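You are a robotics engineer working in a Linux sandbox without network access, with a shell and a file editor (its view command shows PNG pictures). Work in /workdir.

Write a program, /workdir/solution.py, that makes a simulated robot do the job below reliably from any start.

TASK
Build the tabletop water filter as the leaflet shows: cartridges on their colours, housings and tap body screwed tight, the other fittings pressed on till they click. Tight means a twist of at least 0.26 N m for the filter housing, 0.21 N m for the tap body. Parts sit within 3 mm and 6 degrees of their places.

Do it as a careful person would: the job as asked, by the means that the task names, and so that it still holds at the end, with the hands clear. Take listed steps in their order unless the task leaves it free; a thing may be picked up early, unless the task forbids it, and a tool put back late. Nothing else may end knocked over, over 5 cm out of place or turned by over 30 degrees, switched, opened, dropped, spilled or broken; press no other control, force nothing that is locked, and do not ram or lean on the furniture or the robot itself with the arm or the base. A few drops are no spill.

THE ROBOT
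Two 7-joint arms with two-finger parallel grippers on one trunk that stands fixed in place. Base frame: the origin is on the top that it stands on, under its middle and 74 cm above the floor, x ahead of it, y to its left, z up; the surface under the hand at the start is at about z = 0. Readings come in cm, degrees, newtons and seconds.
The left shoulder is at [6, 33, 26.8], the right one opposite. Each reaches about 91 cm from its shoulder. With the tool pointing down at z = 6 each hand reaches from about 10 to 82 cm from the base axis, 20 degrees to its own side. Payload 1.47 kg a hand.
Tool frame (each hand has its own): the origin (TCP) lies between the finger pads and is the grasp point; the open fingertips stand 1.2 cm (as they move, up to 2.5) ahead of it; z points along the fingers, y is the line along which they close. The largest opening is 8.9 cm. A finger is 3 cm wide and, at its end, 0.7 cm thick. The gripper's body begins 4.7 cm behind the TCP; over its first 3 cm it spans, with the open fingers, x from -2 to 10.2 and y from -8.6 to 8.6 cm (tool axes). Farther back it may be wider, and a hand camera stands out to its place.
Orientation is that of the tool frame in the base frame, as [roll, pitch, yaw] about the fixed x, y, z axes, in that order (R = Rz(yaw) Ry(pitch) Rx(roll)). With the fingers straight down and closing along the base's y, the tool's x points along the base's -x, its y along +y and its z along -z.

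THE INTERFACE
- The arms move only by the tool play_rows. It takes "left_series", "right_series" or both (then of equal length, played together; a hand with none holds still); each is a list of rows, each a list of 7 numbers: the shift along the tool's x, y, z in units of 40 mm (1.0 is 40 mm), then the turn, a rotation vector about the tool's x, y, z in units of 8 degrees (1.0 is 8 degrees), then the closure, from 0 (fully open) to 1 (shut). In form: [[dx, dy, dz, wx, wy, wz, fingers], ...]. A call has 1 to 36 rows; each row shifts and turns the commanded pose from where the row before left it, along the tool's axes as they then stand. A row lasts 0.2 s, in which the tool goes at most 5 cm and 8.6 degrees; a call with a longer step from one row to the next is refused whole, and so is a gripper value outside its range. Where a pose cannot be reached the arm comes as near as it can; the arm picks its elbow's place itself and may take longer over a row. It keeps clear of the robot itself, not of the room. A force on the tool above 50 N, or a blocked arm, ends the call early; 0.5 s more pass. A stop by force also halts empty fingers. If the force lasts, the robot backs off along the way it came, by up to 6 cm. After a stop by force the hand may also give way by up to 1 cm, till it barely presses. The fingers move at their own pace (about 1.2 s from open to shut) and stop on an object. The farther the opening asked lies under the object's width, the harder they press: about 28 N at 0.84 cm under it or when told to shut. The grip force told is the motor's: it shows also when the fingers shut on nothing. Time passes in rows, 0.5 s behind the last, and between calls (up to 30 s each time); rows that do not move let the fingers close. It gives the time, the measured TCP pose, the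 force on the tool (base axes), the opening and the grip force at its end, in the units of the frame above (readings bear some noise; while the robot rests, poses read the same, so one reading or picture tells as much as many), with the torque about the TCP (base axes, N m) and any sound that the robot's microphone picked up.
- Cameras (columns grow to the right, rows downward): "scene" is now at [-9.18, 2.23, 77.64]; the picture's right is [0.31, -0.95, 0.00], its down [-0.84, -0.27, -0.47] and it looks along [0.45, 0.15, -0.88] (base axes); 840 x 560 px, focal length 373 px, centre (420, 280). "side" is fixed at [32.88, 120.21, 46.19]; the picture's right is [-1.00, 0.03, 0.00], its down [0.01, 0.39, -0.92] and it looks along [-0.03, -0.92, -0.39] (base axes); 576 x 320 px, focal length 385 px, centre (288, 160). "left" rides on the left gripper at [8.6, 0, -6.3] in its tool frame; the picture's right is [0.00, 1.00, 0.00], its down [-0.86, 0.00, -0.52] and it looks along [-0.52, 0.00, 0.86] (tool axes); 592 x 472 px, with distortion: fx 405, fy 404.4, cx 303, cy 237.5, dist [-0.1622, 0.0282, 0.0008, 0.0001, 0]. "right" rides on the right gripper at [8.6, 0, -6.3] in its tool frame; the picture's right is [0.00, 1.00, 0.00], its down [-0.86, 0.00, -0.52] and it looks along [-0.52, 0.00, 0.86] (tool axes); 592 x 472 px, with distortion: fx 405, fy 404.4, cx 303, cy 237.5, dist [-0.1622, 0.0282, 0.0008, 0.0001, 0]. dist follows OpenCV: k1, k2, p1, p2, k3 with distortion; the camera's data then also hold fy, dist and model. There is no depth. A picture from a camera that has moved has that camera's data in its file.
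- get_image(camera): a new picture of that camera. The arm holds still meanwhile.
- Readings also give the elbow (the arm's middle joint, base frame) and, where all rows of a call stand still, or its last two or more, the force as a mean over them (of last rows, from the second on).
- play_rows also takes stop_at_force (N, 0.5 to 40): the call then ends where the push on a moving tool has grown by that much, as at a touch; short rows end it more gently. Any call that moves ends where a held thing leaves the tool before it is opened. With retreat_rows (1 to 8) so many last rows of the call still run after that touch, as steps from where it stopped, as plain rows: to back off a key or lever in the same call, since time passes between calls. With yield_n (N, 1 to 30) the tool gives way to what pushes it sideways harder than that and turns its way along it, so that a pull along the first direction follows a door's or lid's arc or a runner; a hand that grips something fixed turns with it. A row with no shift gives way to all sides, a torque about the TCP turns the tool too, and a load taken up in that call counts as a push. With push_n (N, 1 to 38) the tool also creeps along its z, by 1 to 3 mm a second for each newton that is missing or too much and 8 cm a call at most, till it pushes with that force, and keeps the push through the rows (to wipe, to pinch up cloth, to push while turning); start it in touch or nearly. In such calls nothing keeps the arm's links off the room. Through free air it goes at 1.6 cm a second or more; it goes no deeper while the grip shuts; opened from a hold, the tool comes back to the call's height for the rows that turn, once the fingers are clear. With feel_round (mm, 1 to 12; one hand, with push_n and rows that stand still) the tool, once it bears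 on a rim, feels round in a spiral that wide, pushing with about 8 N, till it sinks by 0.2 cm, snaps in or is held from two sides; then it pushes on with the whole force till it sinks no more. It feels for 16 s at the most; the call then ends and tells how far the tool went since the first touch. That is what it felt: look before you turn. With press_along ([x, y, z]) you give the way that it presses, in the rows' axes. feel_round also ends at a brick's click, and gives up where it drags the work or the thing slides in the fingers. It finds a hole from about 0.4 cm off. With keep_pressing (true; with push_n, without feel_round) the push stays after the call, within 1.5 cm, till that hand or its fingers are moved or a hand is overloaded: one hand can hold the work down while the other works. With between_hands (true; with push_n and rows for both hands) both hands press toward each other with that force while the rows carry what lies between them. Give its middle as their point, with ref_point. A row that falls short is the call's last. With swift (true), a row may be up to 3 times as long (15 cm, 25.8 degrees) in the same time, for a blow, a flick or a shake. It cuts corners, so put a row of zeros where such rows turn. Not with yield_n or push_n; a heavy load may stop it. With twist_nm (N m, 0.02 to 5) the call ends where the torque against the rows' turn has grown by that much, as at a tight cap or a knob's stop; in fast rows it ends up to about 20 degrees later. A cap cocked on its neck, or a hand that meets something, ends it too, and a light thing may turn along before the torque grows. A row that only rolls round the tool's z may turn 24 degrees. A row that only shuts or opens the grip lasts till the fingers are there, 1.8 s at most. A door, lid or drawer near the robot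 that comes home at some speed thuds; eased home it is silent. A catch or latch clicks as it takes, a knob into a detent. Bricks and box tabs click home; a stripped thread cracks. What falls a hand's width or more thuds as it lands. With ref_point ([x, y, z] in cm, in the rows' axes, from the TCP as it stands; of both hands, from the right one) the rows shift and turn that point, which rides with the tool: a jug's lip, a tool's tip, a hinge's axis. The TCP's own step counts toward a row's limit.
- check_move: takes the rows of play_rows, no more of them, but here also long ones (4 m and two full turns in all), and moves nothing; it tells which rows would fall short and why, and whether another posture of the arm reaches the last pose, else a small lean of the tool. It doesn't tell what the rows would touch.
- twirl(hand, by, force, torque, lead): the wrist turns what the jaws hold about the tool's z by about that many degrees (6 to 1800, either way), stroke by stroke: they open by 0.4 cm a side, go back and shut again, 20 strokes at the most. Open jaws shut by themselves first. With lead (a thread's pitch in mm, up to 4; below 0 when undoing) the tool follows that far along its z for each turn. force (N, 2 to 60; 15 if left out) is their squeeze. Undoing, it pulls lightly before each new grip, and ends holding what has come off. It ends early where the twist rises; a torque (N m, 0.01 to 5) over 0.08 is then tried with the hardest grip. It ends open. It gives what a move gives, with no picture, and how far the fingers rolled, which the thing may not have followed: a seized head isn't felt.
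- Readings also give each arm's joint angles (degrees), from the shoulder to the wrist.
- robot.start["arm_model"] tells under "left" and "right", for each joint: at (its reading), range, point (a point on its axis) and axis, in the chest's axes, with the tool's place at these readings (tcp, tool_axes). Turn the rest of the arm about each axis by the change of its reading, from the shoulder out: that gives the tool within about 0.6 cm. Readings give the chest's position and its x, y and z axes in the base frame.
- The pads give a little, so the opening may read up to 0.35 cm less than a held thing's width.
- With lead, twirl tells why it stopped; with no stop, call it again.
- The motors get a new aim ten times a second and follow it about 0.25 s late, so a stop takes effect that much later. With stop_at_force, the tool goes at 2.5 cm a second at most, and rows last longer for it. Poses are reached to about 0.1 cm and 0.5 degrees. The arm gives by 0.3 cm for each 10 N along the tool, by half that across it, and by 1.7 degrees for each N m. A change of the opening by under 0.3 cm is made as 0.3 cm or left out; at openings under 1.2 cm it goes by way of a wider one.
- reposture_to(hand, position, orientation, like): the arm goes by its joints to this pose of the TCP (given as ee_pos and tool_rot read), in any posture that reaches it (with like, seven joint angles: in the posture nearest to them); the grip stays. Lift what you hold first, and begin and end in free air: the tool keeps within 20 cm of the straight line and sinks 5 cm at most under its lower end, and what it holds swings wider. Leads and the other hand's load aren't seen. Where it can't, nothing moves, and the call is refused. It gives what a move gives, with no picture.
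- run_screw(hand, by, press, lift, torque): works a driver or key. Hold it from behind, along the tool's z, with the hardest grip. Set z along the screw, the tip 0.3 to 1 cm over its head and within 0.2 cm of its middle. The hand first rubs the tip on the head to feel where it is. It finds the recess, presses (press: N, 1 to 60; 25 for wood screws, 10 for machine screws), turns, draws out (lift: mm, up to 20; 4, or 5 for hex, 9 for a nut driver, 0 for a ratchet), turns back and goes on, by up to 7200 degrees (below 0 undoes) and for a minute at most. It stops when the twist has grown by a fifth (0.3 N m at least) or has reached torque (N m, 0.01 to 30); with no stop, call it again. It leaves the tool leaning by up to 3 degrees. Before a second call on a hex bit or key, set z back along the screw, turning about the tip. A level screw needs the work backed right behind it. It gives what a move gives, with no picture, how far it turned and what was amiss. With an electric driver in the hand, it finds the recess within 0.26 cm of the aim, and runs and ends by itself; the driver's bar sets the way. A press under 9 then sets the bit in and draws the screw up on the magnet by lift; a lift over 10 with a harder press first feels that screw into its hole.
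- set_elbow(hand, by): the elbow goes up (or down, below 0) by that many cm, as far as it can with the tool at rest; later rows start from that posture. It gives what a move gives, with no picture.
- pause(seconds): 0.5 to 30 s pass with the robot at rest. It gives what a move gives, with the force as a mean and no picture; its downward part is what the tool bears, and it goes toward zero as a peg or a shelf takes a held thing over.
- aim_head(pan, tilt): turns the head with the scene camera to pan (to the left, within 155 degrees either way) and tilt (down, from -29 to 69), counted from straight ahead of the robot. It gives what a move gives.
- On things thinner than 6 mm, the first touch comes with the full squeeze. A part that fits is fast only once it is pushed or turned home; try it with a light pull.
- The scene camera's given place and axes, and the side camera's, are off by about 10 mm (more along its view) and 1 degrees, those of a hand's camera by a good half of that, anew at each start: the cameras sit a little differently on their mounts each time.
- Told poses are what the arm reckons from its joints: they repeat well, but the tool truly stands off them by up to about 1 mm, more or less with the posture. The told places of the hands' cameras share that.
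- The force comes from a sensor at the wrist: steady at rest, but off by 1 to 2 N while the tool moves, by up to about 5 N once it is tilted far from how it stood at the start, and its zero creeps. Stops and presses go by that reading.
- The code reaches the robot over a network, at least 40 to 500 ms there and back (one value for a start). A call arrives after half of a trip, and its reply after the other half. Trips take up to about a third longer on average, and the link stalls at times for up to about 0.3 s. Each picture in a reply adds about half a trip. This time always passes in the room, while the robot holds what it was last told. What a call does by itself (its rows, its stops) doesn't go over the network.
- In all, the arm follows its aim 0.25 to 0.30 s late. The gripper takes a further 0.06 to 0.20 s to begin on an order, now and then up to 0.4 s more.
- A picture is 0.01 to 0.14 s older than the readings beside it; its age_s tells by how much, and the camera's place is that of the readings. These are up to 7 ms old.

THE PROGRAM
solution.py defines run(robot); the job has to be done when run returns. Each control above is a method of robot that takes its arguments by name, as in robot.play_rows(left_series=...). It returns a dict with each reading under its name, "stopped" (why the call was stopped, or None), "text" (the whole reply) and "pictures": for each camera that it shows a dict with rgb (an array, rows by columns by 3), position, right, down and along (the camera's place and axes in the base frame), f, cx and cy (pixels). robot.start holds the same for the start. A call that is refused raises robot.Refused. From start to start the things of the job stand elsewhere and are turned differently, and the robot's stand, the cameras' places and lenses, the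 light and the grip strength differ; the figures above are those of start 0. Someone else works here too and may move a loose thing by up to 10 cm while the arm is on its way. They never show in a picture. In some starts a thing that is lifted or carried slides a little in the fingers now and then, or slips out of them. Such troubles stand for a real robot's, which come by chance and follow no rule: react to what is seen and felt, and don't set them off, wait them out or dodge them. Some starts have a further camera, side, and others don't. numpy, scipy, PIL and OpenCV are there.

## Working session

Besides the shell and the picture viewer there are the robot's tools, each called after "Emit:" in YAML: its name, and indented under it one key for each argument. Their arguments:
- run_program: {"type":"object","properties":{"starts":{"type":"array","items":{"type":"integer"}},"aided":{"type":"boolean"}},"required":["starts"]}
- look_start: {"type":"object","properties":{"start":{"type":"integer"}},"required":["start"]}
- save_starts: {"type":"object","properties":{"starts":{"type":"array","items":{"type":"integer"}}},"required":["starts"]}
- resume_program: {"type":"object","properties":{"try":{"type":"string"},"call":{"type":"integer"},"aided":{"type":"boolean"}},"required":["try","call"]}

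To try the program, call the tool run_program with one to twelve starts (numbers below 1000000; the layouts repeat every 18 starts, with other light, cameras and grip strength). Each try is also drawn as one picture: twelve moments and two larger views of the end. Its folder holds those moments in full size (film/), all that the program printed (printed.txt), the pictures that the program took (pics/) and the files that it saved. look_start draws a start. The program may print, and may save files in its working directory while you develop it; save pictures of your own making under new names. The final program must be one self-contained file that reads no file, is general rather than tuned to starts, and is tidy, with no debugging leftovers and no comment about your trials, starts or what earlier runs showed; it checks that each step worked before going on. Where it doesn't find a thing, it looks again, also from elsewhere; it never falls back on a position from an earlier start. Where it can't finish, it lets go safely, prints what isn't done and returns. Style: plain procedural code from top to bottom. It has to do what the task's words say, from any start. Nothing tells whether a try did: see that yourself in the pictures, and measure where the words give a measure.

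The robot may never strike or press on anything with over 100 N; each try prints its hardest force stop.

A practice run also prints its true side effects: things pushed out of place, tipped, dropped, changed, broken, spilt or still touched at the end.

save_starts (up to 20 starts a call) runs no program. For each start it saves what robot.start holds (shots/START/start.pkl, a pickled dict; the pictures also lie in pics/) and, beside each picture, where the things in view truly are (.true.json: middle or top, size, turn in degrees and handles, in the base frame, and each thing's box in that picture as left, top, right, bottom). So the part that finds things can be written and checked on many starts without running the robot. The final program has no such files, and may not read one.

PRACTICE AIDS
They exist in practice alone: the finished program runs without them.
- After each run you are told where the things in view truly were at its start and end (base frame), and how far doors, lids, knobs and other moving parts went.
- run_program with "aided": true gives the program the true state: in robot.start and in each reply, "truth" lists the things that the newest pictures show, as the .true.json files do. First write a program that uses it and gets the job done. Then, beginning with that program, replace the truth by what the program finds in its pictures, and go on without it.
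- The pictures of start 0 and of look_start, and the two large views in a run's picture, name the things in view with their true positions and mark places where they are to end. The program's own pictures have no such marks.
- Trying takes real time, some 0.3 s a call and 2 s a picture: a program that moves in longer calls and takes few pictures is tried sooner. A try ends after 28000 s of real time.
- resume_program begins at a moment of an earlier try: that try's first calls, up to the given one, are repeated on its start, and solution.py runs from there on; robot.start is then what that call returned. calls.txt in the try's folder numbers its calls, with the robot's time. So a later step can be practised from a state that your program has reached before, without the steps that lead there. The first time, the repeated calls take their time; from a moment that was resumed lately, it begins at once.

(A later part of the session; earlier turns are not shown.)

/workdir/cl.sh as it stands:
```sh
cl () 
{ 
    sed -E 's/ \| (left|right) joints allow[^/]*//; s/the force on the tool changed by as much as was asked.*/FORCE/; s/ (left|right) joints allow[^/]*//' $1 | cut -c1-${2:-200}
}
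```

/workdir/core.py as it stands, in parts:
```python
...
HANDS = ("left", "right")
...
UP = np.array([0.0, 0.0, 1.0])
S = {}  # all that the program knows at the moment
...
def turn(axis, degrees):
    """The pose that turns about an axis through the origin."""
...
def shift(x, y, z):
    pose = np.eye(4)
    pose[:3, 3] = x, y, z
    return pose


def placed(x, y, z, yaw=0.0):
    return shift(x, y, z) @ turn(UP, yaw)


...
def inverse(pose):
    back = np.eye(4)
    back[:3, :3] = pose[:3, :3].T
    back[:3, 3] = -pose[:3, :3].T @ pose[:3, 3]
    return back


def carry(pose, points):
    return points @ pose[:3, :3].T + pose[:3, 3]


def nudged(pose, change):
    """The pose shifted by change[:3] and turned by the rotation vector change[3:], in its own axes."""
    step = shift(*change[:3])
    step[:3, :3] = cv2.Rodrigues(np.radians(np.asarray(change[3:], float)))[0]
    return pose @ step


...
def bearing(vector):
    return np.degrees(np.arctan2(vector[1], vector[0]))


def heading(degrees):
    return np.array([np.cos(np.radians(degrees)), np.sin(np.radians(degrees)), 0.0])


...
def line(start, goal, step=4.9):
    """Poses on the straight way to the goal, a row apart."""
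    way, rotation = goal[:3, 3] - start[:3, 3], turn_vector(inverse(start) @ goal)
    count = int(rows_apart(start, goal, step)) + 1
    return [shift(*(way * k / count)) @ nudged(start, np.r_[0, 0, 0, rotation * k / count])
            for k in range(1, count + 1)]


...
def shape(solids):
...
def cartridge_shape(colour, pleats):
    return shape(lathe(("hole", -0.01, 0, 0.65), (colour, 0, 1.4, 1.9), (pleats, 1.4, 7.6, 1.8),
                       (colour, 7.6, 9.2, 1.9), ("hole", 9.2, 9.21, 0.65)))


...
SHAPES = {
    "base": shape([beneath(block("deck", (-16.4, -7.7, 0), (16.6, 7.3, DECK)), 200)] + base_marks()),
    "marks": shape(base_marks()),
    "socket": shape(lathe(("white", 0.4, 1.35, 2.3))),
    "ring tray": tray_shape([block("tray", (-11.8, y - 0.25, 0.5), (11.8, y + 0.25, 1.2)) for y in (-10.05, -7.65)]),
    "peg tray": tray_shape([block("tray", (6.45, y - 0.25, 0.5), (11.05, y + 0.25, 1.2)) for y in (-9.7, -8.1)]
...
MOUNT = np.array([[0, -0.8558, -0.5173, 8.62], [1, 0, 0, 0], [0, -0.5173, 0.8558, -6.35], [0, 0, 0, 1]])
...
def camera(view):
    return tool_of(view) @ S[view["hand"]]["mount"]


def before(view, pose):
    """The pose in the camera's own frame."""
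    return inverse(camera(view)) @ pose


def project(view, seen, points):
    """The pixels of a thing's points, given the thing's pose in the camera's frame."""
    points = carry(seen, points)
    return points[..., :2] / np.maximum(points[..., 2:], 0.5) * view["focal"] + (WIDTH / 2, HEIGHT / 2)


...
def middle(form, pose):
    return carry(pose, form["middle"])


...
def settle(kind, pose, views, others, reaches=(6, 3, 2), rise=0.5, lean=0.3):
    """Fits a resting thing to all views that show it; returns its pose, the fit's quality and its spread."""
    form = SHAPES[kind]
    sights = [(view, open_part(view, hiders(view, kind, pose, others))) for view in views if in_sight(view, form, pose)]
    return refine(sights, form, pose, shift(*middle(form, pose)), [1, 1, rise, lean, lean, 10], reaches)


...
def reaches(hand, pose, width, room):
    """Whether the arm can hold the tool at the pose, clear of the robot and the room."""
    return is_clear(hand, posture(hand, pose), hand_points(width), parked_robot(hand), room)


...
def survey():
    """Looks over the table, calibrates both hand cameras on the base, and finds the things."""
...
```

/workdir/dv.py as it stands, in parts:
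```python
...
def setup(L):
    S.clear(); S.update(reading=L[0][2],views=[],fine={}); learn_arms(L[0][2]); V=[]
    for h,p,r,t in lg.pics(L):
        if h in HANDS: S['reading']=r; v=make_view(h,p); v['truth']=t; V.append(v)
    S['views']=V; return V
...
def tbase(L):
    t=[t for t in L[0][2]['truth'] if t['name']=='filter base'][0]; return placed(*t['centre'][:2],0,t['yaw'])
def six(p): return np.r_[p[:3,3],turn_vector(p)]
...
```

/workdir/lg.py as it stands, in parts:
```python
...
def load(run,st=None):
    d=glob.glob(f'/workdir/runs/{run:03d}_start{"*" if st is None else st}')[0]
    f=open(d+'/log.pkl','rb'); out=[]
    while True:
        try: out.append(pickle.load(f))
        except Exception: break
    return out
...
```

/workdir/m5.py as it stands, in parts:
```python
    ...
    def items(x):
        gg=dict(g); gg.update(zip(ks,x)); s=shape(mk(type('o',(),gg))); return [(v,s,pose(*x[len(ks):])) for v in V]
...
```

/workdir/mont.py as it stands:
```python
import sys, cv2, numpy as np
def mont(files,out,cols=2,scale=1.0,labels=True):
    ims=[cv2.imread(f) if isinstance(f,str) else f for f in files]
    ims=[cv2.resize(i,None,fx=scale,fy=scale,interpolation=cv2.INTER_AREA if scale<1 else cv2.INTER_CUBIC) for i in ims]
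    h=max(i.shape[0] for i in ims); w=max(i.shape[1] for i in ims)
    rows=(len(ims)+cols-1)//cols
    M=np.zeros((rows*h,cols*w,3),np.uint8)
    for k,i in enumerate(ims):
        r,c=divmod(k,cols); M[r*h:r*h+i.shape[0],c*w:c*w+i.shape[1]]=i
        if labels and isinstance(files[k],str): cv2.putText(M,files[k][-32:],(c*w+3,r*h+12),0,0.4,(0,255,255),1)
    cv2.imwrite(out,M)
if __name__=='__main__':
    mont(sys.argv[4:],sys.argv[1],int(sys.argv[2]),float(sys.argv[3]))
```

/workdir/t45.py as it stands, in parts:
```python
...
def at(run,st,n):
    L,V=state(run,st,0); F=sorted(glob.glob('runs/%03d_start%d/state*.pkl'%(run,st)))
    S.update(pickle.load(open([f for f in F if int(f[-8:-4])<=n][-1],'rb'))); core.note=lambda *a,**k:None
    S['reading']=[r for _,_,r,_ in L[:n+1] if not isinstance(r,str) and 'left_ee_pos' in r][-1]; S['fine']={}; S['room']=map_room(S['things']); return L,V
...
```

```bash
cd /workdir; . ./cl.sh; cl runs/016_start35/notes.txt 150 | grep -E '^[0-9]' | awk '$1>=105 && $1<=150'; echo; cl runs/016_start35/notes.txt 150 | grep -E '^[0-9]' | awk '$1>=268 && $1<=325'; echo; cl runs/016_start29/notes.txt 150 | grep -E '^[0-9]' | awk '$1>=112 && $1<=128'
```

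```text
107 205 see black cartridge 0.79 [0 0.05 0 -0.08 0.03 0.83]
108 209 down black cartridge 0 [-0.02 0 0 -0.51 0.23 0.17] None
109 211 grip black cartridge 3.72 27.5
110 213 LOST it has slipped out of the fingers/ heard: thud / stopped in row 7 (left hand): the held thing left the tool; the commanded pose is now th
114 223 finds black cartridge [[0.69 [14.6 51.7 1.69] -0.02]]
114 223 PLAN black cartridge left False 30.0 60.0 3.80 0.80 [18.1 48.7 1.90]
116 228 see black cartridge 0.69 [0 -0.15 9.15 -179.4 0.01 -0.11]
116 228 MOVED the black cartridge lies differently
116 228 PLAN black cartridge left False 45.1 45.0 3.80 0.80 [11.2 54.7 1.90]
120 236 see black cartridge 0.77 [0.03 0 9.18 180.0 0.02 0.19]
120 236 MOVED the black cartridge lies differently
120 236 PLAN black cartridge left False 30.1 60.0 3.80 0.80 [18.1 48.7 1.86]
124 243 see black cartridge 0.69 [-0.05 -0.03 9.19 -180.0 -0.03 -0.22]
124 243 MOVED the black cartridge lies differently
124 243 PLAN black cartridge left False 45.1 45.0 3.80 0.80 [11.2 54.7 1.90]
128 251 see black cartridge 0.77 [0.02 0 9.21 179.9 0.02 0.18]
128 251 MOVED the black cartridge lies differently
128 251 PLAN black cartridge left False 30.0 60.0 3.80 0.80 [18.2 48.7 1.86]
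132 259 see black cartridge 0.69 [-0.04 -0.01 9.20 -179.9 -0.02 -0.25]
132 259 MOVED the black cartridge lies differently
132 259 PLAN black cartridge left False 45.1 45.0 3.80 0.80 [11.2 54.7 1.90]
136 266 see black cartridge 0.76 [0.03 -0.01 -0.02 -0.04 -0.15 0.01]
137 270 down black cartridge -0.02 [-0.07 -0.01 -0.05 -0.09 0.01 0.01] None
138 272 grip black cartridge 3.80 27.1
143 279 held black cartridge 0.61 [0 0.02 0.01 0.01 0 -0.56] | 0.65 [-0.01 -0.02 0.09 -0.26 -0.66 0.23]
144 282 set black cartridge 0.13
146 285 PLAN black cartridge left True 0 0.07 3.80 0.80 [40.8 -1.29 0.01]
148 289 see black cartridge 0.69 [0.04 -0.01 0 0.14 0.08 -2.23]
149 293 down black cartridge 0.04 [-0.02 -0.02 -0.04 0 0.23 0.28] None
150 295 grip black cartridge 3.72 26.6

270 560 stroke housing 28.1 1149.1 1.11 [0.18 0.09 -0.02] [2.90 0.10 0.60 0.15 0.36 -0.34] True
271 562 twist 0.40 72.4 
275 566 base base 0.65 68 [-0.02 -0.02 -0.01 0 0 0.03]
275 566 after housing 0.66 [0.03 0.01 0.08 0.22 -0.56 -0.36] true [0.02 -0.05 0.30 0 38.0]
275 566 PLAN housing left False 20.0 70.0 5.60 0.80 [40.8 25.2 3.30]
277 571 see housing 0.55 [-0.07 0.03 -0.36 0.27 0.31 -0.01]
278 576 down housing -0.08 [0.06 -0.11 0.06 0.05 0.01 0.11] None
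279 578 grip housing 5.47 27.1
281 584 held housing 0.53 [-0.21 0 0.02 0 0.39 0.11] | 0.65 [0.15 0.02 0.25 -0.02 13.9 0.84]
283 586 held housing 0.65 [0 0 0 0 -0.02 0.03] | 0.61 [-0.41 0 -0.05 -0.17 -13.0 -1.50]
284 588 set housing 0.76
284 588 TROUBLE the spot for the housing is not free/ stopped in row 7 (left hand): FORCE
288 595 held housing 0.46 [0 0 -0.01 -0.01 0.01 0.07] | 0.53 [-0.38 -0.06 -0.05 -0.03 -11.7 0.86]
289 597 set housing 0.77
291 601 held housing 0.64 [0.01 0 0 -0.01 -0.03 -0.15] | 0.60 [-0.38 -0.06 -0.02 0.07 -11.8 0.57]
292 604 set housing 0.79
296 609 held housing 0.67 [-0.23 0 -0.02 0 0.22 -0.15] | 0.65 [-0.69 -0.04 -0.01 -0.01 -12.3 -0.43]
297 612 set housing 0.85
301 617 held housing 0.63 [0 0.02 0.03 0.03 -0.06 0.43] | 0.63 [0.04 0.01 0.36 0.05 5.35 0.43]
302 619 set housing 1.26
306 625 held housing 0.62 [-0.01 0.01 0.02 0 -0.04 -0.26] | 0.62 [0.06 0 0.31 0.01 5.60 -0.15]
307 627 set housing 1.19
309 630 held housing 0.45 [-0.01 0.01 0.02 0.01 -0.04 -0.16] | 0.48 [-0.69 -0.05 0.24 -0.11 -17.9 -1.02]
310 633 set housing 1.16
312 637 LOST it has slipped out of the fingers heard: thud / stopped (left hand): the held thing left the tool; the commanded pose is now the measured
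316 643 finds housing [[0.57 [54.3 36.4 2.83] -0.02]]
316 643 PLAN housing left False 45.0 45.0 5.60 0.80 [59.1 34.8 2.80]
320 651 see housing 0.56 [-0.06 0.04 -0.06 -0.08 0.30 0.01]
321 656 down housing -0.03 [0 -0.02 0.05 -0.59 -0.50 0.01] None
322 658 grip housing 5.60 26.9
324 663 held housing 0.60 [0.03 -0.01 -0.08 -0.06 0.46 0.24] | 0.61 [0.07 -0.01 -0.16 -0.19 -0.40 0.09]
325 666 set housing 0.15

112 242 held green cartridge 0.59 [-0.02 0 -0.01 0.28 0.25 -0.47] | 0.59 [-0.02 0 -0.01 0.32 0.28 -1.43]
112 242 base base 0.71 79 [-0.03 0.01 -0.05 0 0 0.11]
113 248 touch green cartridge 0.05 [0.07 0.02] [0 -0.10 1.00 -0.05 -0.02 0] 
116 250 base base 0.64 126 [-0.02 0.03 0.02 0 0 -0.06]
116 250 after green cartridge 0.59 [-0.10 0.05 0 0.05 0.79 -0.74] true [0.07 -0.01 -0.10 0 28.0]
116 250 PLAN housing left True 0 0.07 5.60 0.80 [45.7 23.4 0.50]
118 254 see housing 0.48 [0.01 0.03 0.04 -0.38 -0.25 1.79]
119 256 down housing 2.81 [0.11 0.01 -2.81 -0.07 -0.03 0.14] stopped in row 8 (left hand): FORCE
119 256 TROUBLE the fingers met something beside the housing/ stopped in row 8 (left hand): FORCE
120 257 PLAN housing left True 0.45 0.07 5.60 0.80 [45.7 23.4 0.54]
122 260 see housing 0.55 [-0.01 -0.01 0 -0.13 0.16 -1.32]
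123 263 down housing -0.04 [0.03 -0.06 0.04 0.08 -0.21 -0.17] None
124 266 grip housing 5.60 27.3
126 268 held housing 0.52 [-0.03 0 -0.04 0.04 0.44 -0.37] | 0.55 [0.06 0 -0.20 0.05 0.07 -1.00]
126 268 base base 0.77 119 [-0.01 -0.08 0.01 0 0 -0.01]
128 273 held housing 0.59 [0.02 0 -0.03 -0.08 -0.01 0.01] | 0.61 [0.09 -0.01 -0.14 -0.12 -0.32 -0.29]
128 273 base base 0.63 73 [0.02 0 0.04 0 0 -0.01]
```

```bash
cd /workdir; . ./cl.sh; for s in 29 35 67 33; do cl runs/016_start$s/notes.txt 150 | grep -E '^[0-9]' | grep -A14 "PLAN flow" | awk '/PLAN/&&!/flow/{exit} {print}' | grep -v " base base"; echo; done; python3 - <<'E'
import cv2,numpy as np,glob
F=['runs/016_start29/o/0425_held.jpg','runs/016_start35/o/0586_held.jpg','runs/016_start67/o/0388_held.jpg','runs/016_start35/o/0281_held.jpg','runs/016_start35/o/0292_held.jpg'.replace('0292','0291'),'runs/016_start35/o/0306_held.jpg']
im=[cv2.imread(f) for f in F]
im=[cv2.resize(i[100:380,180:540],None,fx=2,fy=2,interpolation=cv2.INTER_CUBIC) if k<3 else i for k,i in enumerate(im)]
cv2.imwrite('v/a.jpg',cv2.resize(np.vstack([np.hstack(im[:3]),np.hstack(im[3:])]),None,fx=.85,fy=.85))
E
```

```text
419 928 PLAN flow knob left True 30.0 30.0 2.80 0.80 [41.4 -35.7 0.51]
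421 935 see flow knob 0.80 [-0.06 -0.15 0.04 -0.12 -0.06 -0.74]
422 938 down flow knob 0.08 [0.10 0.04 -0.03 0.11 -0.04 0.17] None
423 940 grip flow knob 2.75 27.6
425 944 held flow knob 0.34 [0.03 0.02 0.02 0 -0.01 -0.37] | 0.54 [-0.34 0.01 0.36 -0.11 -4.21 -0.82]
427 946 held flow knob 0.55 [0 0 0 0 0.02 -0.08] | 0.56 [-0.06 0 0.22 -0.03 -6.55 -0.27]
428 949 touch flow knob 0.95 [0.02 0.01] [-0.50 -0.50 0.30 0.03 -0.06 0.06] 
429 950 push 6 [-0.40 -0.30 0] [-0.15 0.17 -0.29] 
431 953 felt flow knob -0.30 [-0.23 -0.01] 
432 955 push 11 [0.90 -1.30 6.60] [0.03 -0.01 -0.20] snap
436 958 after flow knob 0.61 [0 0 0.09 -0.51 -0.16 0] true None

575 1172 PLAN flow knob right True 30.0 30.0 2.80 0.80 [42.0 -16.2 0.01]
579 1179 see flow knob 0.67 [-0.04 -0.01 0 -0.07 0.08 0.11]
580 1182 down flow knob -0.07 [-0.11 0.06 0.02 -0.22 -0.09 0.21] None
581 1184 grip flow knob 2.79 27.7
586 1193 held flow knob 0.40 [0.03 -0.01 0.01 -0.03 -0.03 -0.35] | 0.67 [-0.48 -0.01 0.81 0.06 -6.82 0.43]
588 1195 held flow knob 0.65 [0 0 0 0 0.01 0.09] | 0.65 [0.01 -0.01 -0.06 -0.01 1.03 -0.07]
589 1198 touch flow knob 0.59 [-0.06 -0.03] [-0.10 0.10 1.00 0 0.05 0] 
590 1200 push 11 [-1.10 -1.20 11.7] [-0.01 0 -0.05] 
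591 1201 push 17 [0.20 3.20 1.00] [-0.17 -0.07 -0.71] 
592 1202 push 17 [3.30 6.30 2.40] [-0.19 -0.09 -1.25] 
593 1203 push 22 [2.30 0.80 21.1] [-0.16 -0.01 -1.49] snap
597 1206 after flow knob 0.74 [-0.01 0 0.08 -0.10 -0.07 -0.36] true None

376 910 PLAN flow knob right True 30.0 30.1 2.80 0.80 [5.25 13.5 0.01]
384 931 see flow knob 0.70 [-0.01 0.09 0.01 0.03 0.01 0.19]
385 934 down flow knob 0.01 [0.01 0 -0.01 -0.26 -0.12 0.14] None
386 936 grip flow knob 2.81 27.8
388 943 held flow knob 0.40 [0.08 0.04 0.04 -0.05 0.06 -0.98] | 0.65 [-0.45 -0.03 0.61 0.12 -9.42 1.04]
390 945 held flow knob 0.52 [-0.04 0 0.02 -0.01 0.09 -0.09] | 0.49 [0 0 0 -0.01 0.03 -0.08]
391 949 touch flow knob 0.70 [-0.04 0] [0.10 -0.10 0.40 0.02 0 0.02] 
392 950 push 11 [-0.30 -0.50 7.40] [-0.03 -0.04 -0.02] 
393 951 push 17 [-0.80 3.20 1.30] [-0.31 -0.10 -0.85] 
394 953 push 17 [0.40 3.90 5.60] [-0.25 -0.09 -1.24] 
395 954 push 22 [2.80 6.50 12.3] [-0.17 -0.05 -1.54] snap
399 959 after flow knob 0.76 [0.01 -0.01 0.06 0.02 0 0.30] true None

624 1434 PLAN flow knob left True 0 0.14 2.80 0.80 [43.3 -14.3 0.01]
631 1460 see flow knob 0.43 [-0.15 0.25 0.01 -0.02 0.01 1.88]
632 1463 down flow knob -0.06 [-0.02 0.09 0.06 -0.08 -0.11 0.20] None
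633 1464 grip flow knob 2.72 27.5
635 1470 held flow knob 0.27 [0.32 0 0.01 0 0.03 0.06] | 0.33 [0.09 0 0.48 -0.16 -7.34 -0.25]
635 1470 TROUBLE the flow knob has slid in the fingers
639 1480 held flow knob 0.64 [0.03 0.01 -0.05 -0.04 0.02 -0.15] | 0.65 [-0.07 0 -0.06 -0.07 5.51 -0.01]
640 1483 set flow knob 0.21
642 1485 PLAN flow knob left True 0 0.13 2.80 0.80 [45.3 7.72 0.01]
644 1488 see flow knob 0.50 [0.02 -0.02 0.02 -0.01 0 -0.69]
645 1492 down flow knob -0.03 [0.01 -0.02 0.03 0.21 0.09 -0.26] None
646 1493 grip flow knob 2.75 27.2
648 1501 held flow knob 0.51 [0.01 0 -0.03 0.01 -0.02 -0.03] | 0.52 [0.29 0 -0.11 -0.16 -13.6 -0.29]
649 1504 touch flow knob 1.16 [-0.02 0.02] [0.30 -0.30 -0.20 0.09 0.02 0.01] 
650 1505 push 6 [2.60 -1.10 0.60] [-0.01 0.06 -0.19] 
652 1509 felt flow knob 0.16 [-0.02 0.01] 
653 1510 push 11 [0.70 0.50 7.70] [0.03 0.01 -0.12] snap
657 1514 after flow knob 0.62 [-0.03 0.03 0.02 0.07 0.07 -0.45] true None
```

View /workdir/v/a.jpg

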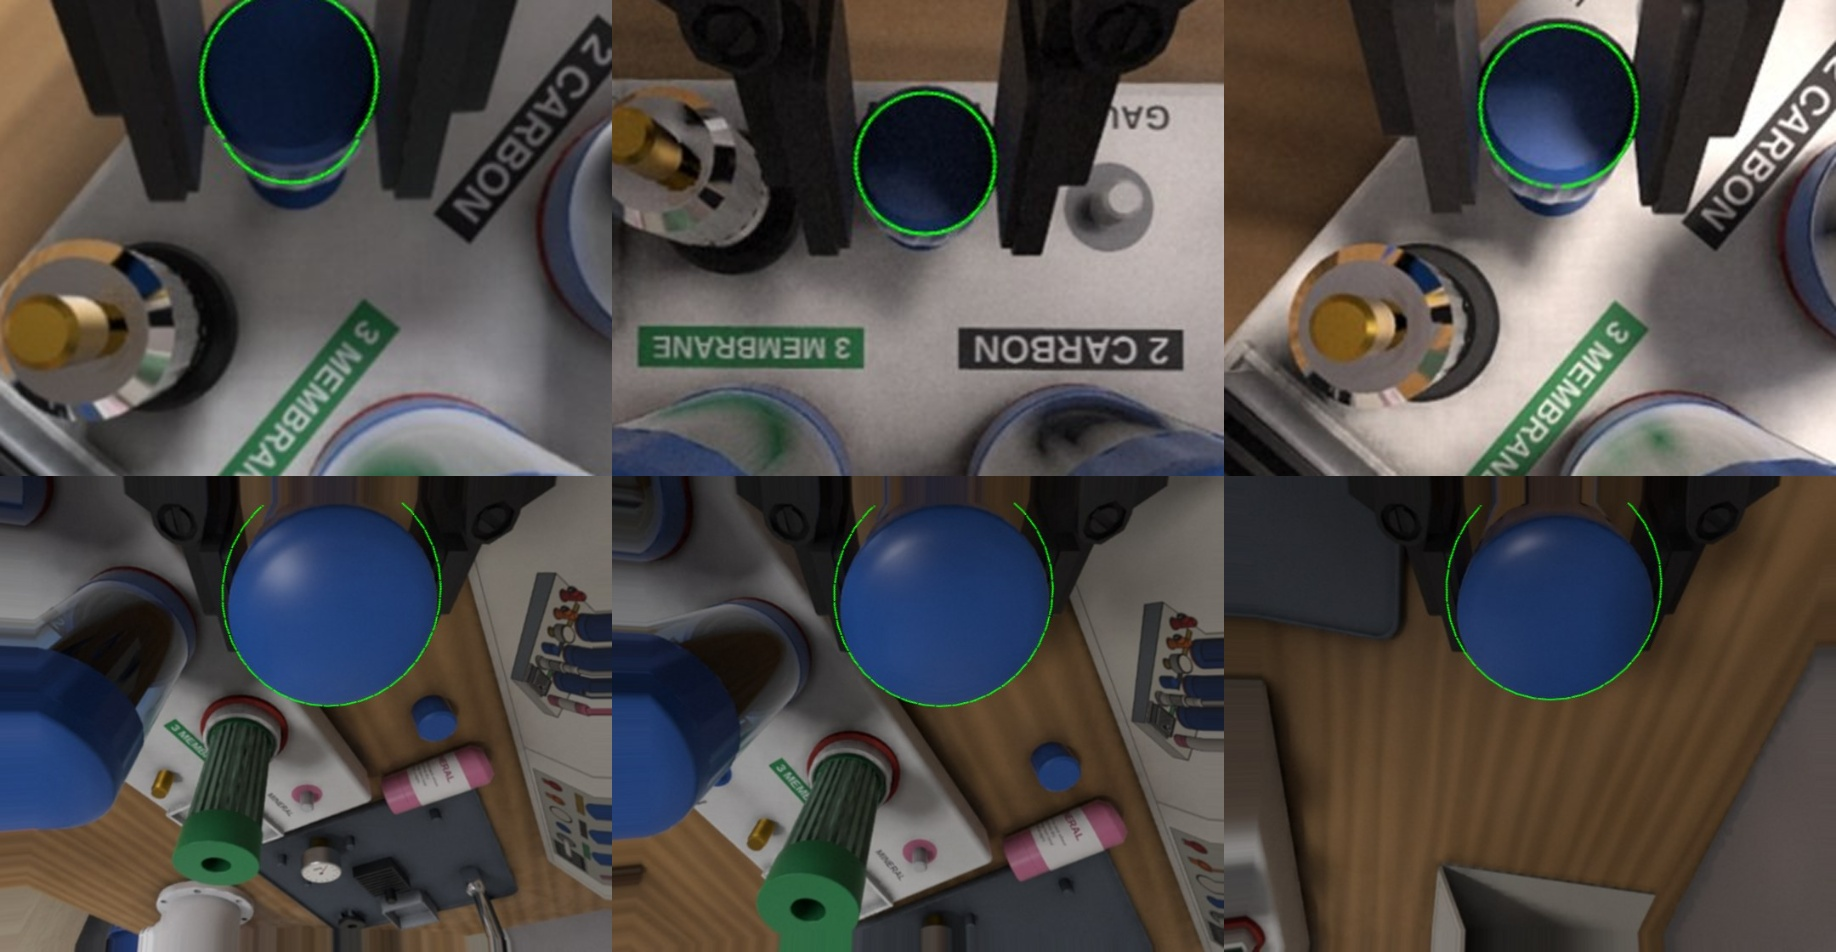

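```bash
cd /workdir; cat > t65.py <<'E'
from dv import *
import sys
M0=MOUNT.copy(); core.note=lambda *a,**k:None; c0=core.calibrate; a0=core.align
class Done(Exception): pass
for run,st,rep in ((11,26,0),(11,26,1),(11,26,2),(11,26,3),(14,42,1),(14,42,2),(16,35,2),(16,35,3)):
    L=lg.load(run,st); rng=np.random.default_rng(st*10+rep); core.MOUNT=M0; V=setup(L)[:16]; S['views']=[]; it=iter(V); S.update(things=[],fine={})
    core.MOUNT=nudged(M0,rng.normal(0,.5,6))
    for h in HANDS: S[h]['mount']=core.MOUNT
    def visit(hand,pose):
        v=next(it); assert v['hand']==hand; S['views'].append(v); return [v]
    core.visit=visit; core.park=lambda h:None
    def al(items,slack,reaches):
        r=a0(items,slack,reaches)
        if len(slack)==12 and reaches[0]==22: print('   guess',six(inverse(items[-1][3](np.zeros(12)))@inverse(M0)),'tally',(r[2][:,1]/(r[2][:,0]+1)).round(1),r[2][:,0])
        return r
    core.align=al
    def cal(hand,views,base):
        print(st,rep,'base0',six(inverse(tbase(L))@base)); b,q=c0(hand,views,base); print('   q %.2f'%q,six(S[hand]['mount']@inverse(M0)),'base',six(inverse(tbase(L))@b)); raise Done
    core.calibrate=cal
    try: survey()
    except Done: pass
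E
python3 t65.py; grep -h -B1 "snap" runs/01[1-6]*/notes.txt | head -0; for f in runs/01[1-6]*/notes.txt; do awk '/PLAN/{k=$4} /^[0-9]+ [0-9]+ push.*snap/{print k, last, $7} /^[0-9]+ [0-9]+ push/{last=$7}' $f; done | tr -d ']' | sort | awk '{a[$1]=a[$1]" "$2"/"$3} END{for(k in a) print k,a[k]}'
```

```text
26 0 base0 [-0.56  0.31  0.    0.    0.   -0.28]
   guess [-0.71  0.04  0.6   0.01  1.39  0.4 ] tally [0.7 0.3 0.  0.6 0.7 0.7 0.7 0.6 0.6 0.5] [473. 256.   0. 488. 500. 489.  71.  71.  71.  71.]
   q 0.61 [-0.68  0.03  0.57  0.01  1.05  0.26] base [-0.05  0.18 -0.05  0.01 -0.01 -0.11]
26 1 base0 [-2.01 -0.51  0.    0.    0.    0.05]
   guess [-0.72  0.03  0.57 -0.07 -0.28  0.04] tally [0.1 0.1 0.  0.3 0.2 0.1 0.7 0.6 0.5 0.5] [481. 151.   0. 462. 500. 475.  72.  72.  72.  72.]
   q 0.22 [-0.72  0.01  0.56 -0.45 -0.7  -0.29] base [-0.52 -0.13 -0.03 -0.01  0.    0.34]
26 2 base0 [-1.28 -1.28  0.    0.    0.   -0.1 ]
   guess [-0.73  0.03  0.57 -0.15 -0.42  0.19] tally [0.6 0.1 0.  0.1 0.2 0.1 0.5 0.5 0.4 0.5] [444.  98.   0. 500. 498. 491.  72.  72.  72.  72.]
   q 0.35 [-0.94  0.14  0.58  1.69  0.44 -1.1 ] base [-0.06 -0.4  -0.11 -0.01  0.01  1.54]
26 3 base0 [-1.87 -0.51  0.    0.    0.   -0.04]
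   guess [-0.72  0.02  0.58 -0.22  0.34  0.04] tally [0.2 0.2 0.  0.2 0.2 0.2 0.7 0.6 0.6 0.5] [479. 111.   0. 454. 492. 476.  71.  71.  71.  71.]
   q 0.19 [-0.69  0.03  0.58  0.    1.01  0.21] base [-1.36  0.18  0.01 -0.    0.   -0.09]
42 1 base0 [ 0.5   1.1   0.    0.    0.   -0.56]
   guess [-0.69 -0.8   0.64  0.01  0.4   0.45] tally [0.7 0.  0.  0.7 0.8 0.7 0.6 0.6 0.5 0.6] [498.   0.   0. 485. 471. 500.  69.  69.  69.  69.]
   q 0.74 [-0.62 -0.79  0.63  0.2   0.4  -0.  ] base [-0.11  0.22 -0.02 -0.    0.01  0.01]
42 2 base0 [-0.89 -1.57  0.    0.    0.   -0.66]
   guess [ 1.6   0.11 -1.03 -0.14 -0.86  0.47] tally [0.1 0.2 0.  0.1 0.1 0.3 0.3 0.4 0.4 0.3] [500.  19.   0. 500. 483. 500. 130. 130. 130. 130.]
   q 0.14 [ 1.48  0.02 -0.82  0.35 -1.03 -0.1 ] base [-0.71 -0.74  0.03  0.    0.    0.34]
35 2 base0 [-1.49 -0.52  0.    0.    0.    0.08]
   guess [-0.12  0.21 -1.34  0.65 -0.24  0.37] tally [0.6 0.2 0.  0.7 0.8 0.8 0.6 0.7 0.6 0.7] [500. 174.   0. 500. 500. 500. 127. 127. 127. 127.]
   q 0.74 [-0.11  0.13 -1.34 -0.3  -0.1  -0.21] base [-0.13  0.07 -0.08  0.   -0.02  0.2 ]
35 3 base0 [-1.3   0.07  0.    0.    0.    0.86]
   guess [-0.28  0.09  2.47  1.09  0.52 -0.24] tally [0.3 0.1 0.  0.1 0.1 0.1 0.2 0.2 0.3 0.3] [500.  83.   0. 500. 500. 500.  45.  45.  45.  45.]
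   q 0.15 [-0.33  0.1   2.45  0.74 -1.35 -0.13] base [-0.98  0.16 -0.04  0.   -0.    0.05]
orange  13.1/15.0 14.1/18.5 14.5/13.7 14.7/16.8 4.90/16.8 8.60/14.4
gauge  15.6/25.3 16.1/19.7 16.2/19.8 16.3/20.1 20.8/23.2
red  10.3/15.8 11.0/17.7 12.9/12.8 13.2/14.6 7.30/15.3 8.30/14.1 9.40/13.7
flow  0/6.60 0.60/5.80 0.60/7.70 2.40/21.1 5.60/12.3
mineral  14.5/12.6 15.2/13.0 15.6/13.1 15.7/12.7 15.9/14.0 16.2/12.7 16.2/14.8 16.5/12.7 16.6/13.0 17.4/13.8 17.9/11.6
spout  14.4/19.7 16.0/20.6 17.1/18.9 17.6/20.7 20.9/24.4
```

```bash
cd /workdir; grep -h "after black\|after yellow\|after green" runs/016_start35/notes.txt | cut -c1-160; python3 - <<'E'
import cv2,numpy as np,glob
from dv import *
L=lg.load(16,35)
for i,(n,kw,r,c) in enumerate(L[:165]):
    if n=='get_image' and i>100: print(i,[(t['centre'],t['yaw'],t['tilt']) for t in r['truth'] if t['name']=='black cartridge'])
F=['runs/016_start35/o/%s.jpg'%n for n in('0107_see','0116_see','0120_see','0143_held','0148_see')]
im=[cv2.imread(f) for f in F]; im.append(im[0]*0)
im=[(255*(i/255.)**.55).astype(np.uint8) for i in im]
cv2.imwrite('v/a.jpg',cv2.resize(np.vstack([np.hstack(im[:3]),np.hstack(im[3:])]),None,fx=.85,fy=.85))
E
```

```text
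103 198 after yellow cartridge 0.61 [0.05 -0.06 -0.02 -0.67 -0.16 -1.48] true [0.04 -0.02 -0.10 0 -43.0]
156 306 after black cartridge 0.66 [0.01 -0.22 -0.10 -1.00 0.16 -0.72] true [-0.01 -0.04 -0.10 180.0 29.0]
166 328 after green cartridge 0.62 [-0.14 0.07 0.01 -0.04 0.87 -3.05] true [0.04 -0.07 -0.10 0 -135.0]
103 [([17.1, 48.4, 4.6], -75.0, 0)]
107 [([17.1, 48.4, 4.6], -75.0, 0)]
112 [([14.6, 51.7, 1.8], -131.0, 90)]
114 [([14.6, 51.7, 1.8], -131.0, 90)]
116 [([14.6, 51.7, 1.8], -131.0, 90)]
120 [([14.6, 51.7, 1.8], -131.0, 90)]
124 [([14.6, 51.7, 1.8], -131.0, 90)]
128 [([14.6, 51.7, 1.8], -131.0, 90)]
132 [([14.6, 51.7, 1.8], -131.0, 90)]
136 [([14.6, 51.7, 1.8], -131.0, 90)]
143 [([40.6, -1.2, 7.0], 37.0, 180)]
148 [([40.8, -1.4, 4.6], 37.0, 180)]
152 [([31.1, 0.0, 12.8], 31.0, 179)]
156 [([30.9, 0.1, 8.3], 29.0, 180)]
158 [([30.9, 0.1, 8.3], 29.0, 180)]
162 [([30.9, 0.1, 8.3], 29.0, 180)]
```

View /workdir/v/a.jpg

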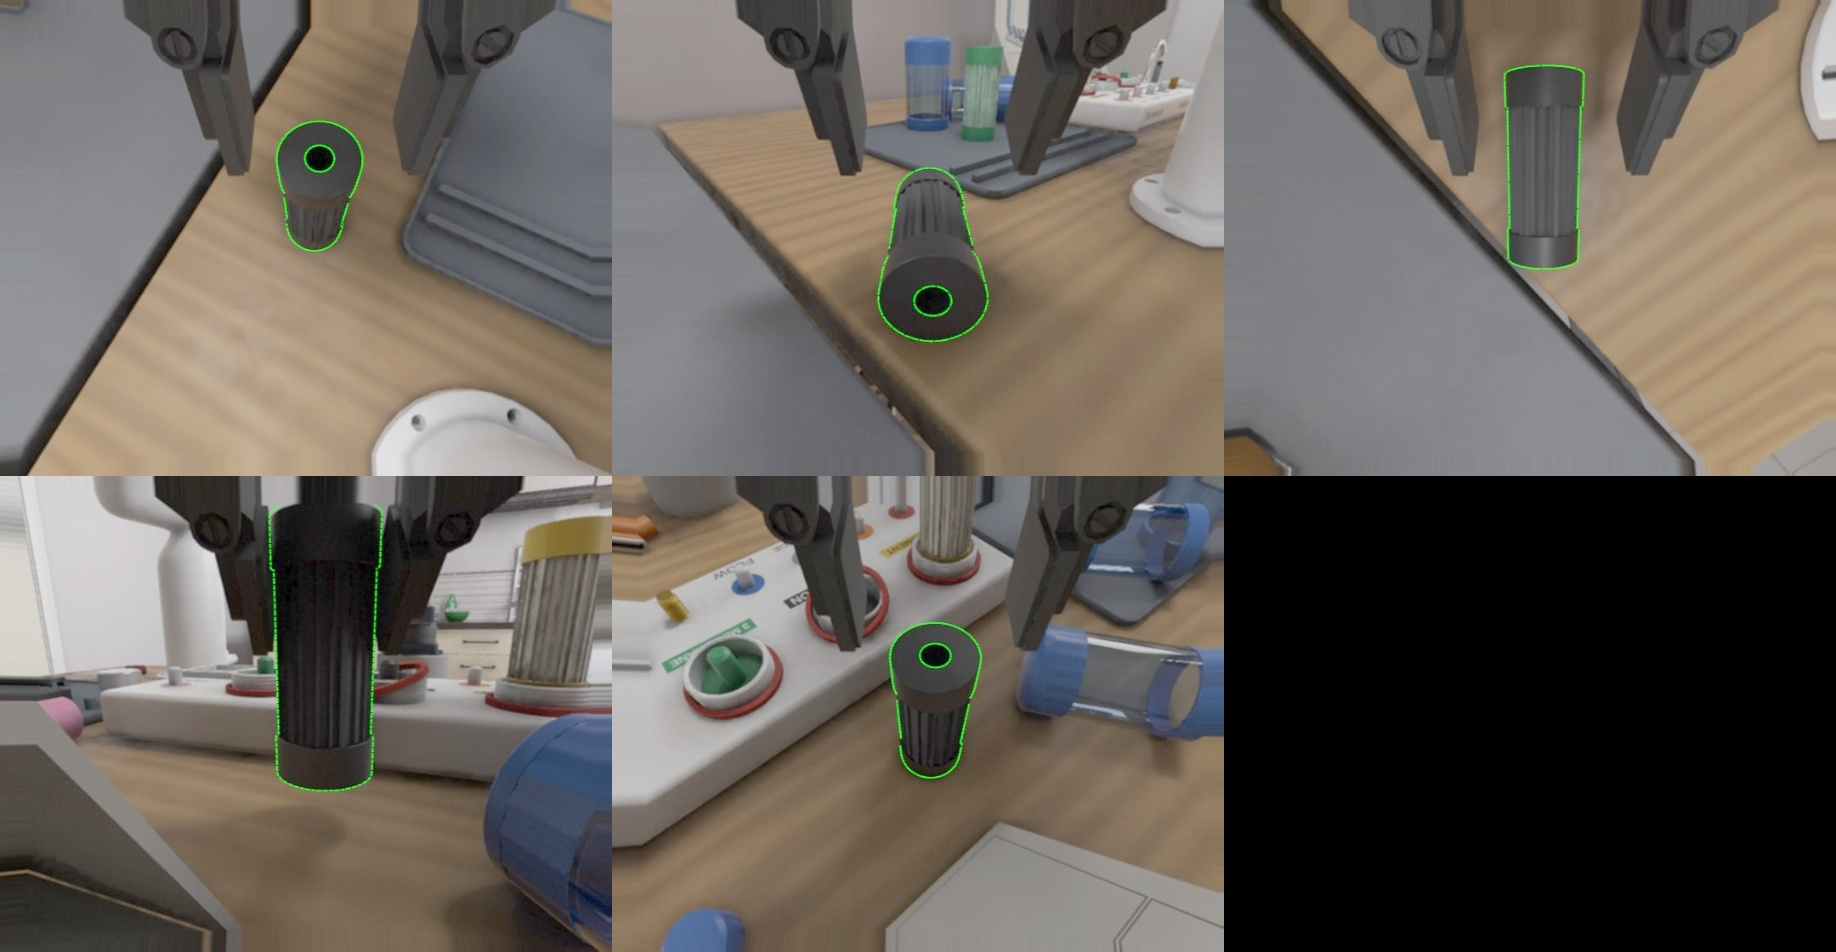

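```bash
cd /workdir; . ./cl.sh; cl runs/016_start35/notes.txt 150 | grep -E '^[0-9]' | awk '$1>=44 && $1<=96' | grep -v "base base"; grep -h "after ring" runs/01[0-6]*/notes.txt | awk '{print}' | grep -v " 0 [-0-9.]*\]$" | cut -c1-150; cat > t66.py <<'E'
from t45 import *
L,V=at(16,35,120); W={v['n']:v for v in V}; print(sorted(n for n in W if 108<n<140))
right=placed(18.1,48.7,1.88,139)@turn((0,1,0),90); c=shift(*middle(SHAPES['black cartridge'],right)); wrong=c@turn(UP,180)@inverse(c)@right
for name,form in (('now',SHAPES['black cartridge']),('pleats',cartridge_shape('black','pleats'))):
    SHAPES['black cartridge']=form
    for ns in ((112,),(114,),(112,114),(116,),(120,),(136,)):
        print(name,ns,[round(settle('black cartridge',p,[W[n] for n in ns],[],(10,5,3,2),.3,.3)[1],3) for p in (right,wrong)])
E
python3 t66.py
```

```text
44 83 things [base ring  peg t housi housi housi green yello miner ring ring ring red e orang flow  gauge drip  black tap w tap b drip  spout]
44 83 PLAN ring right True 15.0 15.0 0.80 0.80 [21.3 21.4 1.20]
50 105 see ring 0.70 [-0.04 -0.04 -0.03 0.08 -0.16 -2.78]
51 109 down ring -0.21 [-0.12 0.06 0.19 0.13 0.13 -0.24] None
52 110 grip ring 0.36 25.3
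54 113 held ring 0.76 [-0.23 -0.19 -0.03 -0.62 -1.38 -3.61] | 0.76 [-0.17 -0.17 -0.17 -1.63 -1.11 -3.53]
55 116 touch ring 0.11 [0 -0.08] [-0.10 0.10 0 -0.02 -0.04 -0.01] 
58 119 after ring 0.74 [0.02 -0.05 -0.01 0.53 0.15 -1.09] true [0.14 -0.03 -0.10 0 -67.0]
58 119 PLAN ring right True 30.0 30.0 0.80 0.80 [21.3 30.0 1.20]
60 124 see ring 0.73 [-0.08 0.15 -0.02 0.05 -0.07 -1.38]
61 127 down ring -0.15 [-0.13 0.04 0.10 -0.07 -0.17 -0.12] None
62 128 grip ring 0.32 25.0
64 132 held ring 0.12 [-0.31 0.02 -0.02 1.10 -1.54 -2.33] | 0.68 [-0.78 -0.50 0.53 -0.65 -15.5 -1.76]
66 134 held ring 0.65 [0 -0.06 0 -0.70 -0.01 -0.71] | 0.67 [0.04 -0.14 0.84 1.33 -9.63 -0.41]
67 137 touch ring 0.01 [-0.07 -0.09] [-0.10 -0.10 0.10 0.01 -0.01 0] 
70 139 after ring 0.73 [0.18 -0.16 0.07 0.29 -0.05 -1.84] true [0.15 -0.34 -0.50 20.0 -100.0]
70 139 PLAN ring left True 30.0 30.0 0.80 0.80 [21.4 38.6 1.20]
78 156 see ring 0.73 [0.46 0.09 0 -0.07 0.01 2.26]
79 160 down ring -0.06 [-0.11 -0.07 0.01 -0.55 0.03 0.25] stopped in row 11 (left hand): FORCE
80 161 grip ring 0.36 24.8
85 170 held ring 0.10 [0 -0.12 -0.01 -0.57 -0.60 0.20] | 0.71 [-0.40 0.20 -0.29 -2.39 2.22 2.69]
87 172 held ring 0.73 [0.09 0.03 -0.02 -0.36 0.28 1.56] | 0.73 [0.12 0.03 -0.01 -0.70 0.36 2.17]
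88 175 touch ring -0.03 [-0.01 0.04] [-0.20 -0.40 0.30 0.05 -0.02 0.02] 
91 177 after ring 0.67 [-0.03 -0.07 -0.02 1.04 -0.24 1.18] true [-0.04 -0.18 -0.10 0 -53.0]
91 177 PLAN yellow cartridge left True 0 0.07 3.80 0.80 [12.3 5.78 0.01]
95 182 see yellow cartridge 0.65 [0.07 0.10 0 -0.15 -0.04 4.13]
96 186 down yellow cartridge -0.03 [0 -0.10 0.03 0.29 -0.06 0.34] None
55 115 after ring 0.61 [-0.03 -0.02 0.67 -4.29 6.22 0.59] 0.58 true [0.08 0.05 -0.30 12.0 -64.0]
60 122 after ring 0.73 [0 -0.01 0.76 -0.80 7.45 0.48] 0.70 true [0.07 -0.03 -0.20 12.0 -65.0]
71 144 after ring 0.35 [0 -0.04 0.61 0.53 -0.22 0.50] 0.35 true [0.05 -0.03 -0.20 12.0 -65.0]
72 144 after ring 0.27 [-0.06 -0.08 0.43 0.09 0.09 -0.13] 0.29 true [0.05 -0.03 -0.20 12.0 -65.0]
55 117 after ring 0.43 [0.17 0.09 0.54 -0.12 -0.78 0.75] 0.42 true [0.07 0 -0.30 13.0 -12.0]
60 124 after ring 0.70 [0 0.03 0.73 7.87 -1.17 -2.00] 0.70 true [0.07 -0.07 -0.20 13.0 -13.0]
73 145 after ring 0.44 [0.01 -0.04 0.78 -0.18 0.83 0.09] 0.44 true [0.08 0.05 0.40 13.0 -122.0]
74 145 after ring 0.50 [0.01 -0.05 0.76 -0.37 0.65 -0.78] 0.50 true [0.08 0.05 0.40 13.0 -122.0]
85 166 after ring 0.09 [-0.02 0.02 0.29 0.14 0.03 0.08] 0 true [-0.04 0.04 -0.10 10.0 -13.0]
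68 144 after ring 0.62 [-0.02 -0.01 0.80 -5.38 3.75 0.37] 0.59 true [0.15 -0.06 -0.20 14.0 -124.0]
73 151 after ring 0.74 [0.03 0.03 0.88 -6.26 2.91 0.97] 0.74 true [0.14 -0.03 -0.20 14.0 -124.0]
84 173 after ring 0.44 [-0.06 -0.03 0.74 0.26 -0.79 0.89] 0.44 true [0.16 -0.05 -0.20 14.0 -124.0]
85 173 after ring 0.44 [-0.07 -0.03 0.76 0.16 -0.84 0.01] 0.44 true [0.16 -0.04 -0.20 14.0 -124.0]
58 120 after ring 0.73 [0.06 0.14 0.67 -7.95 -10.3 -3.65] true [0.12 -0.29 -0.20 19.0 123.0]
65 131 after ring 0.64 [0.03 0.15 0.84 -16.5 0.34 -0.23] true [0.18 -0.26 -0.10 18.0 121.0]
90 177 after ring 0.74 [0 -0.03 0.71 -13.3 0.89 -5.98] true [0.06 0.04 -0.30 14.0 -125.0]
97 187 after ring 0.68 [0.02 0.01 0.77 -11.1 7.28 0.03] true [0.06 0.02 -0.30 14.0 -125.0]
58 133 after ring 0.68 [0.09 0.04 0.87 -10.0 11.0 -2.07] true [0.23 -0.01 -0.50 18.0 -126.0]
65 145 after ring 0.68 [0.08 0.02 0.86 -8.99 10.4 0.45] true [0.23 -0.05 -0.50 18.0 -126.0]
117 257 after ring 0.76 [-0.01 -0.02 0.68 -13.1 0.99 0.77] true [0.03 0.04 -0.30 11.0 -57.0]
54 111 after ring 0.67 [-0.06 0.12 0.98 -13.6 -9.07 2.17] true [0.16 0.24 -0.40 18.0 -124.0]
63 125 after ring 0.61 [0.01 0.12 1.17 -8.45 -8.97 2.57] true [0.09 0.28 0.30 11.0 -124.0]
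70 135 after ring 0.63 [0.10 0.16 0.90 -0.42 -13.2 3.22] true [0.10 0.26 0.40 10.0 -124.0]
77 146 after ring 0.74 [0.01 -0.01 0.81 -14.6 3.53 2.31] true [0.11 -0.01 -0.30 16.0 -122.0]
81 185 after ring 0.71 [0.01 0 0.72 3.77 -13.5 -2.78] true [0.06 -0.06 -0.30 14.0 -64.0]
60 129 after ring 0.71 [-0.05 0.01 0.68 -0.01 -14.5 -1.25] true [-0.11 0.04 -0.10 15.0 -78.0]
99 187 after ring 0.67 [-0.03 0.02 0.66 10.3 9.39 2.94] true [0.12 -0.01 -0.40 14.0 -17.0]
66 150 after ring 0.74 [-0.02 0.02 0.67 1.23 13.1 -0.84] true [0.04 0.02 -0.20 14.0 -97.0]
104 241 after ring 0.64 [-0.04 -0.03 0.59 -0.91 1.83 0.06] true [-0.01 -0.21 -0.20 14.0 -16.0]
70 139 after ring 0.73 [0.18 -0.16 0.07 0.29 -0.05 -1.84] true [0.15 -0.34 -0.50 20.0 -100.0]
[112, 114, 116, 120, 124, 128, 132, 136]
now (112,) [np.float64(0.769), np.float64(0.767)]
now (114,) [np.float64(0.621), np.float64(0.616)]
now (112, 114) [np.float64(0.684), np.float64(0.681)]
now (116,) [np.float64(0.684), np.float64(0.692)]
now (120,) [np.float64(0.763), np.float64(0.763)]
now (136,) [np.float64(0.765), np.float64(0.762)]
pleats (112,) [np.float64(0.715), np.float64(0.716)]
pleats (114,) [np.float64(0.556), np.float64(0.559)]
pleats (112, 114) [np.float64(0.621), np.float64(0.621)]
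pleats (116,) [np.float64(0.593), np.float64(0.581)]
pleats (120,) [np.float64(0.659), np.float64(0.647)]
pleats (136,) [np.float64(0.653), np.float64(0.645)]
```

```bash
cd /workdir; cat > t67.py <<'E'
from t45 import *
L,V=at(16,35,120); W={v['n']:v for v in V}
def unroll(v,pose):
    e=carry(inverse(pose),camera(v)[:3,3]); a=bearing(e)+np.linspace(-50,50,101); z=np.arange(-.6,9.81,.02)
    P=np.array([[1.88*heading(x)+k*UP for k in z] for x in a]); q=project(v,before(v,pose),P).astype(np.float32)
    return cv2.remap(v['image'],q,None,cv2.INTER_CUBIC)
ims=[]
right=placed(18.1,48.7,1.88,139)@turn((0,1,0),90)
for n in (112,114,120,136,116):
    p=settle('black cartridge',right,[W[n]],[],(10,5,3,2),.3,.3)[0]; ims.append(unroll(W[n],p))
for n,k in ((107,'black cartridge'),(95,'yellow cartridge')):
    L,V=at(16,35,92); W={v['n']:v for v in V}; t=[t for t in S['things'] if t['kind']==k][0]; p=settle(k,t['pose'],[W[n]],[],(10,5,3,2),.3,.3)[0]; ims.append(unroll(W[n],p))
im=(255*(np.vstack(ims)[...,::-1]/255.)**.55).astype(np.uint8); im=cv2.resize(im,None,fx=2.5,fy=1.2)
for z in (0,1.4,7.6,9.2):
    for y in range(0,im.shape[0],121): cv2.line(im,(int((z+.6)*125),y),(int((z+.6)*125),y+25),(0,255,0),1)
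cv2.imwrite('v/a.jpg',im)
E
python3 t67.py
```

```text
(no output)
```

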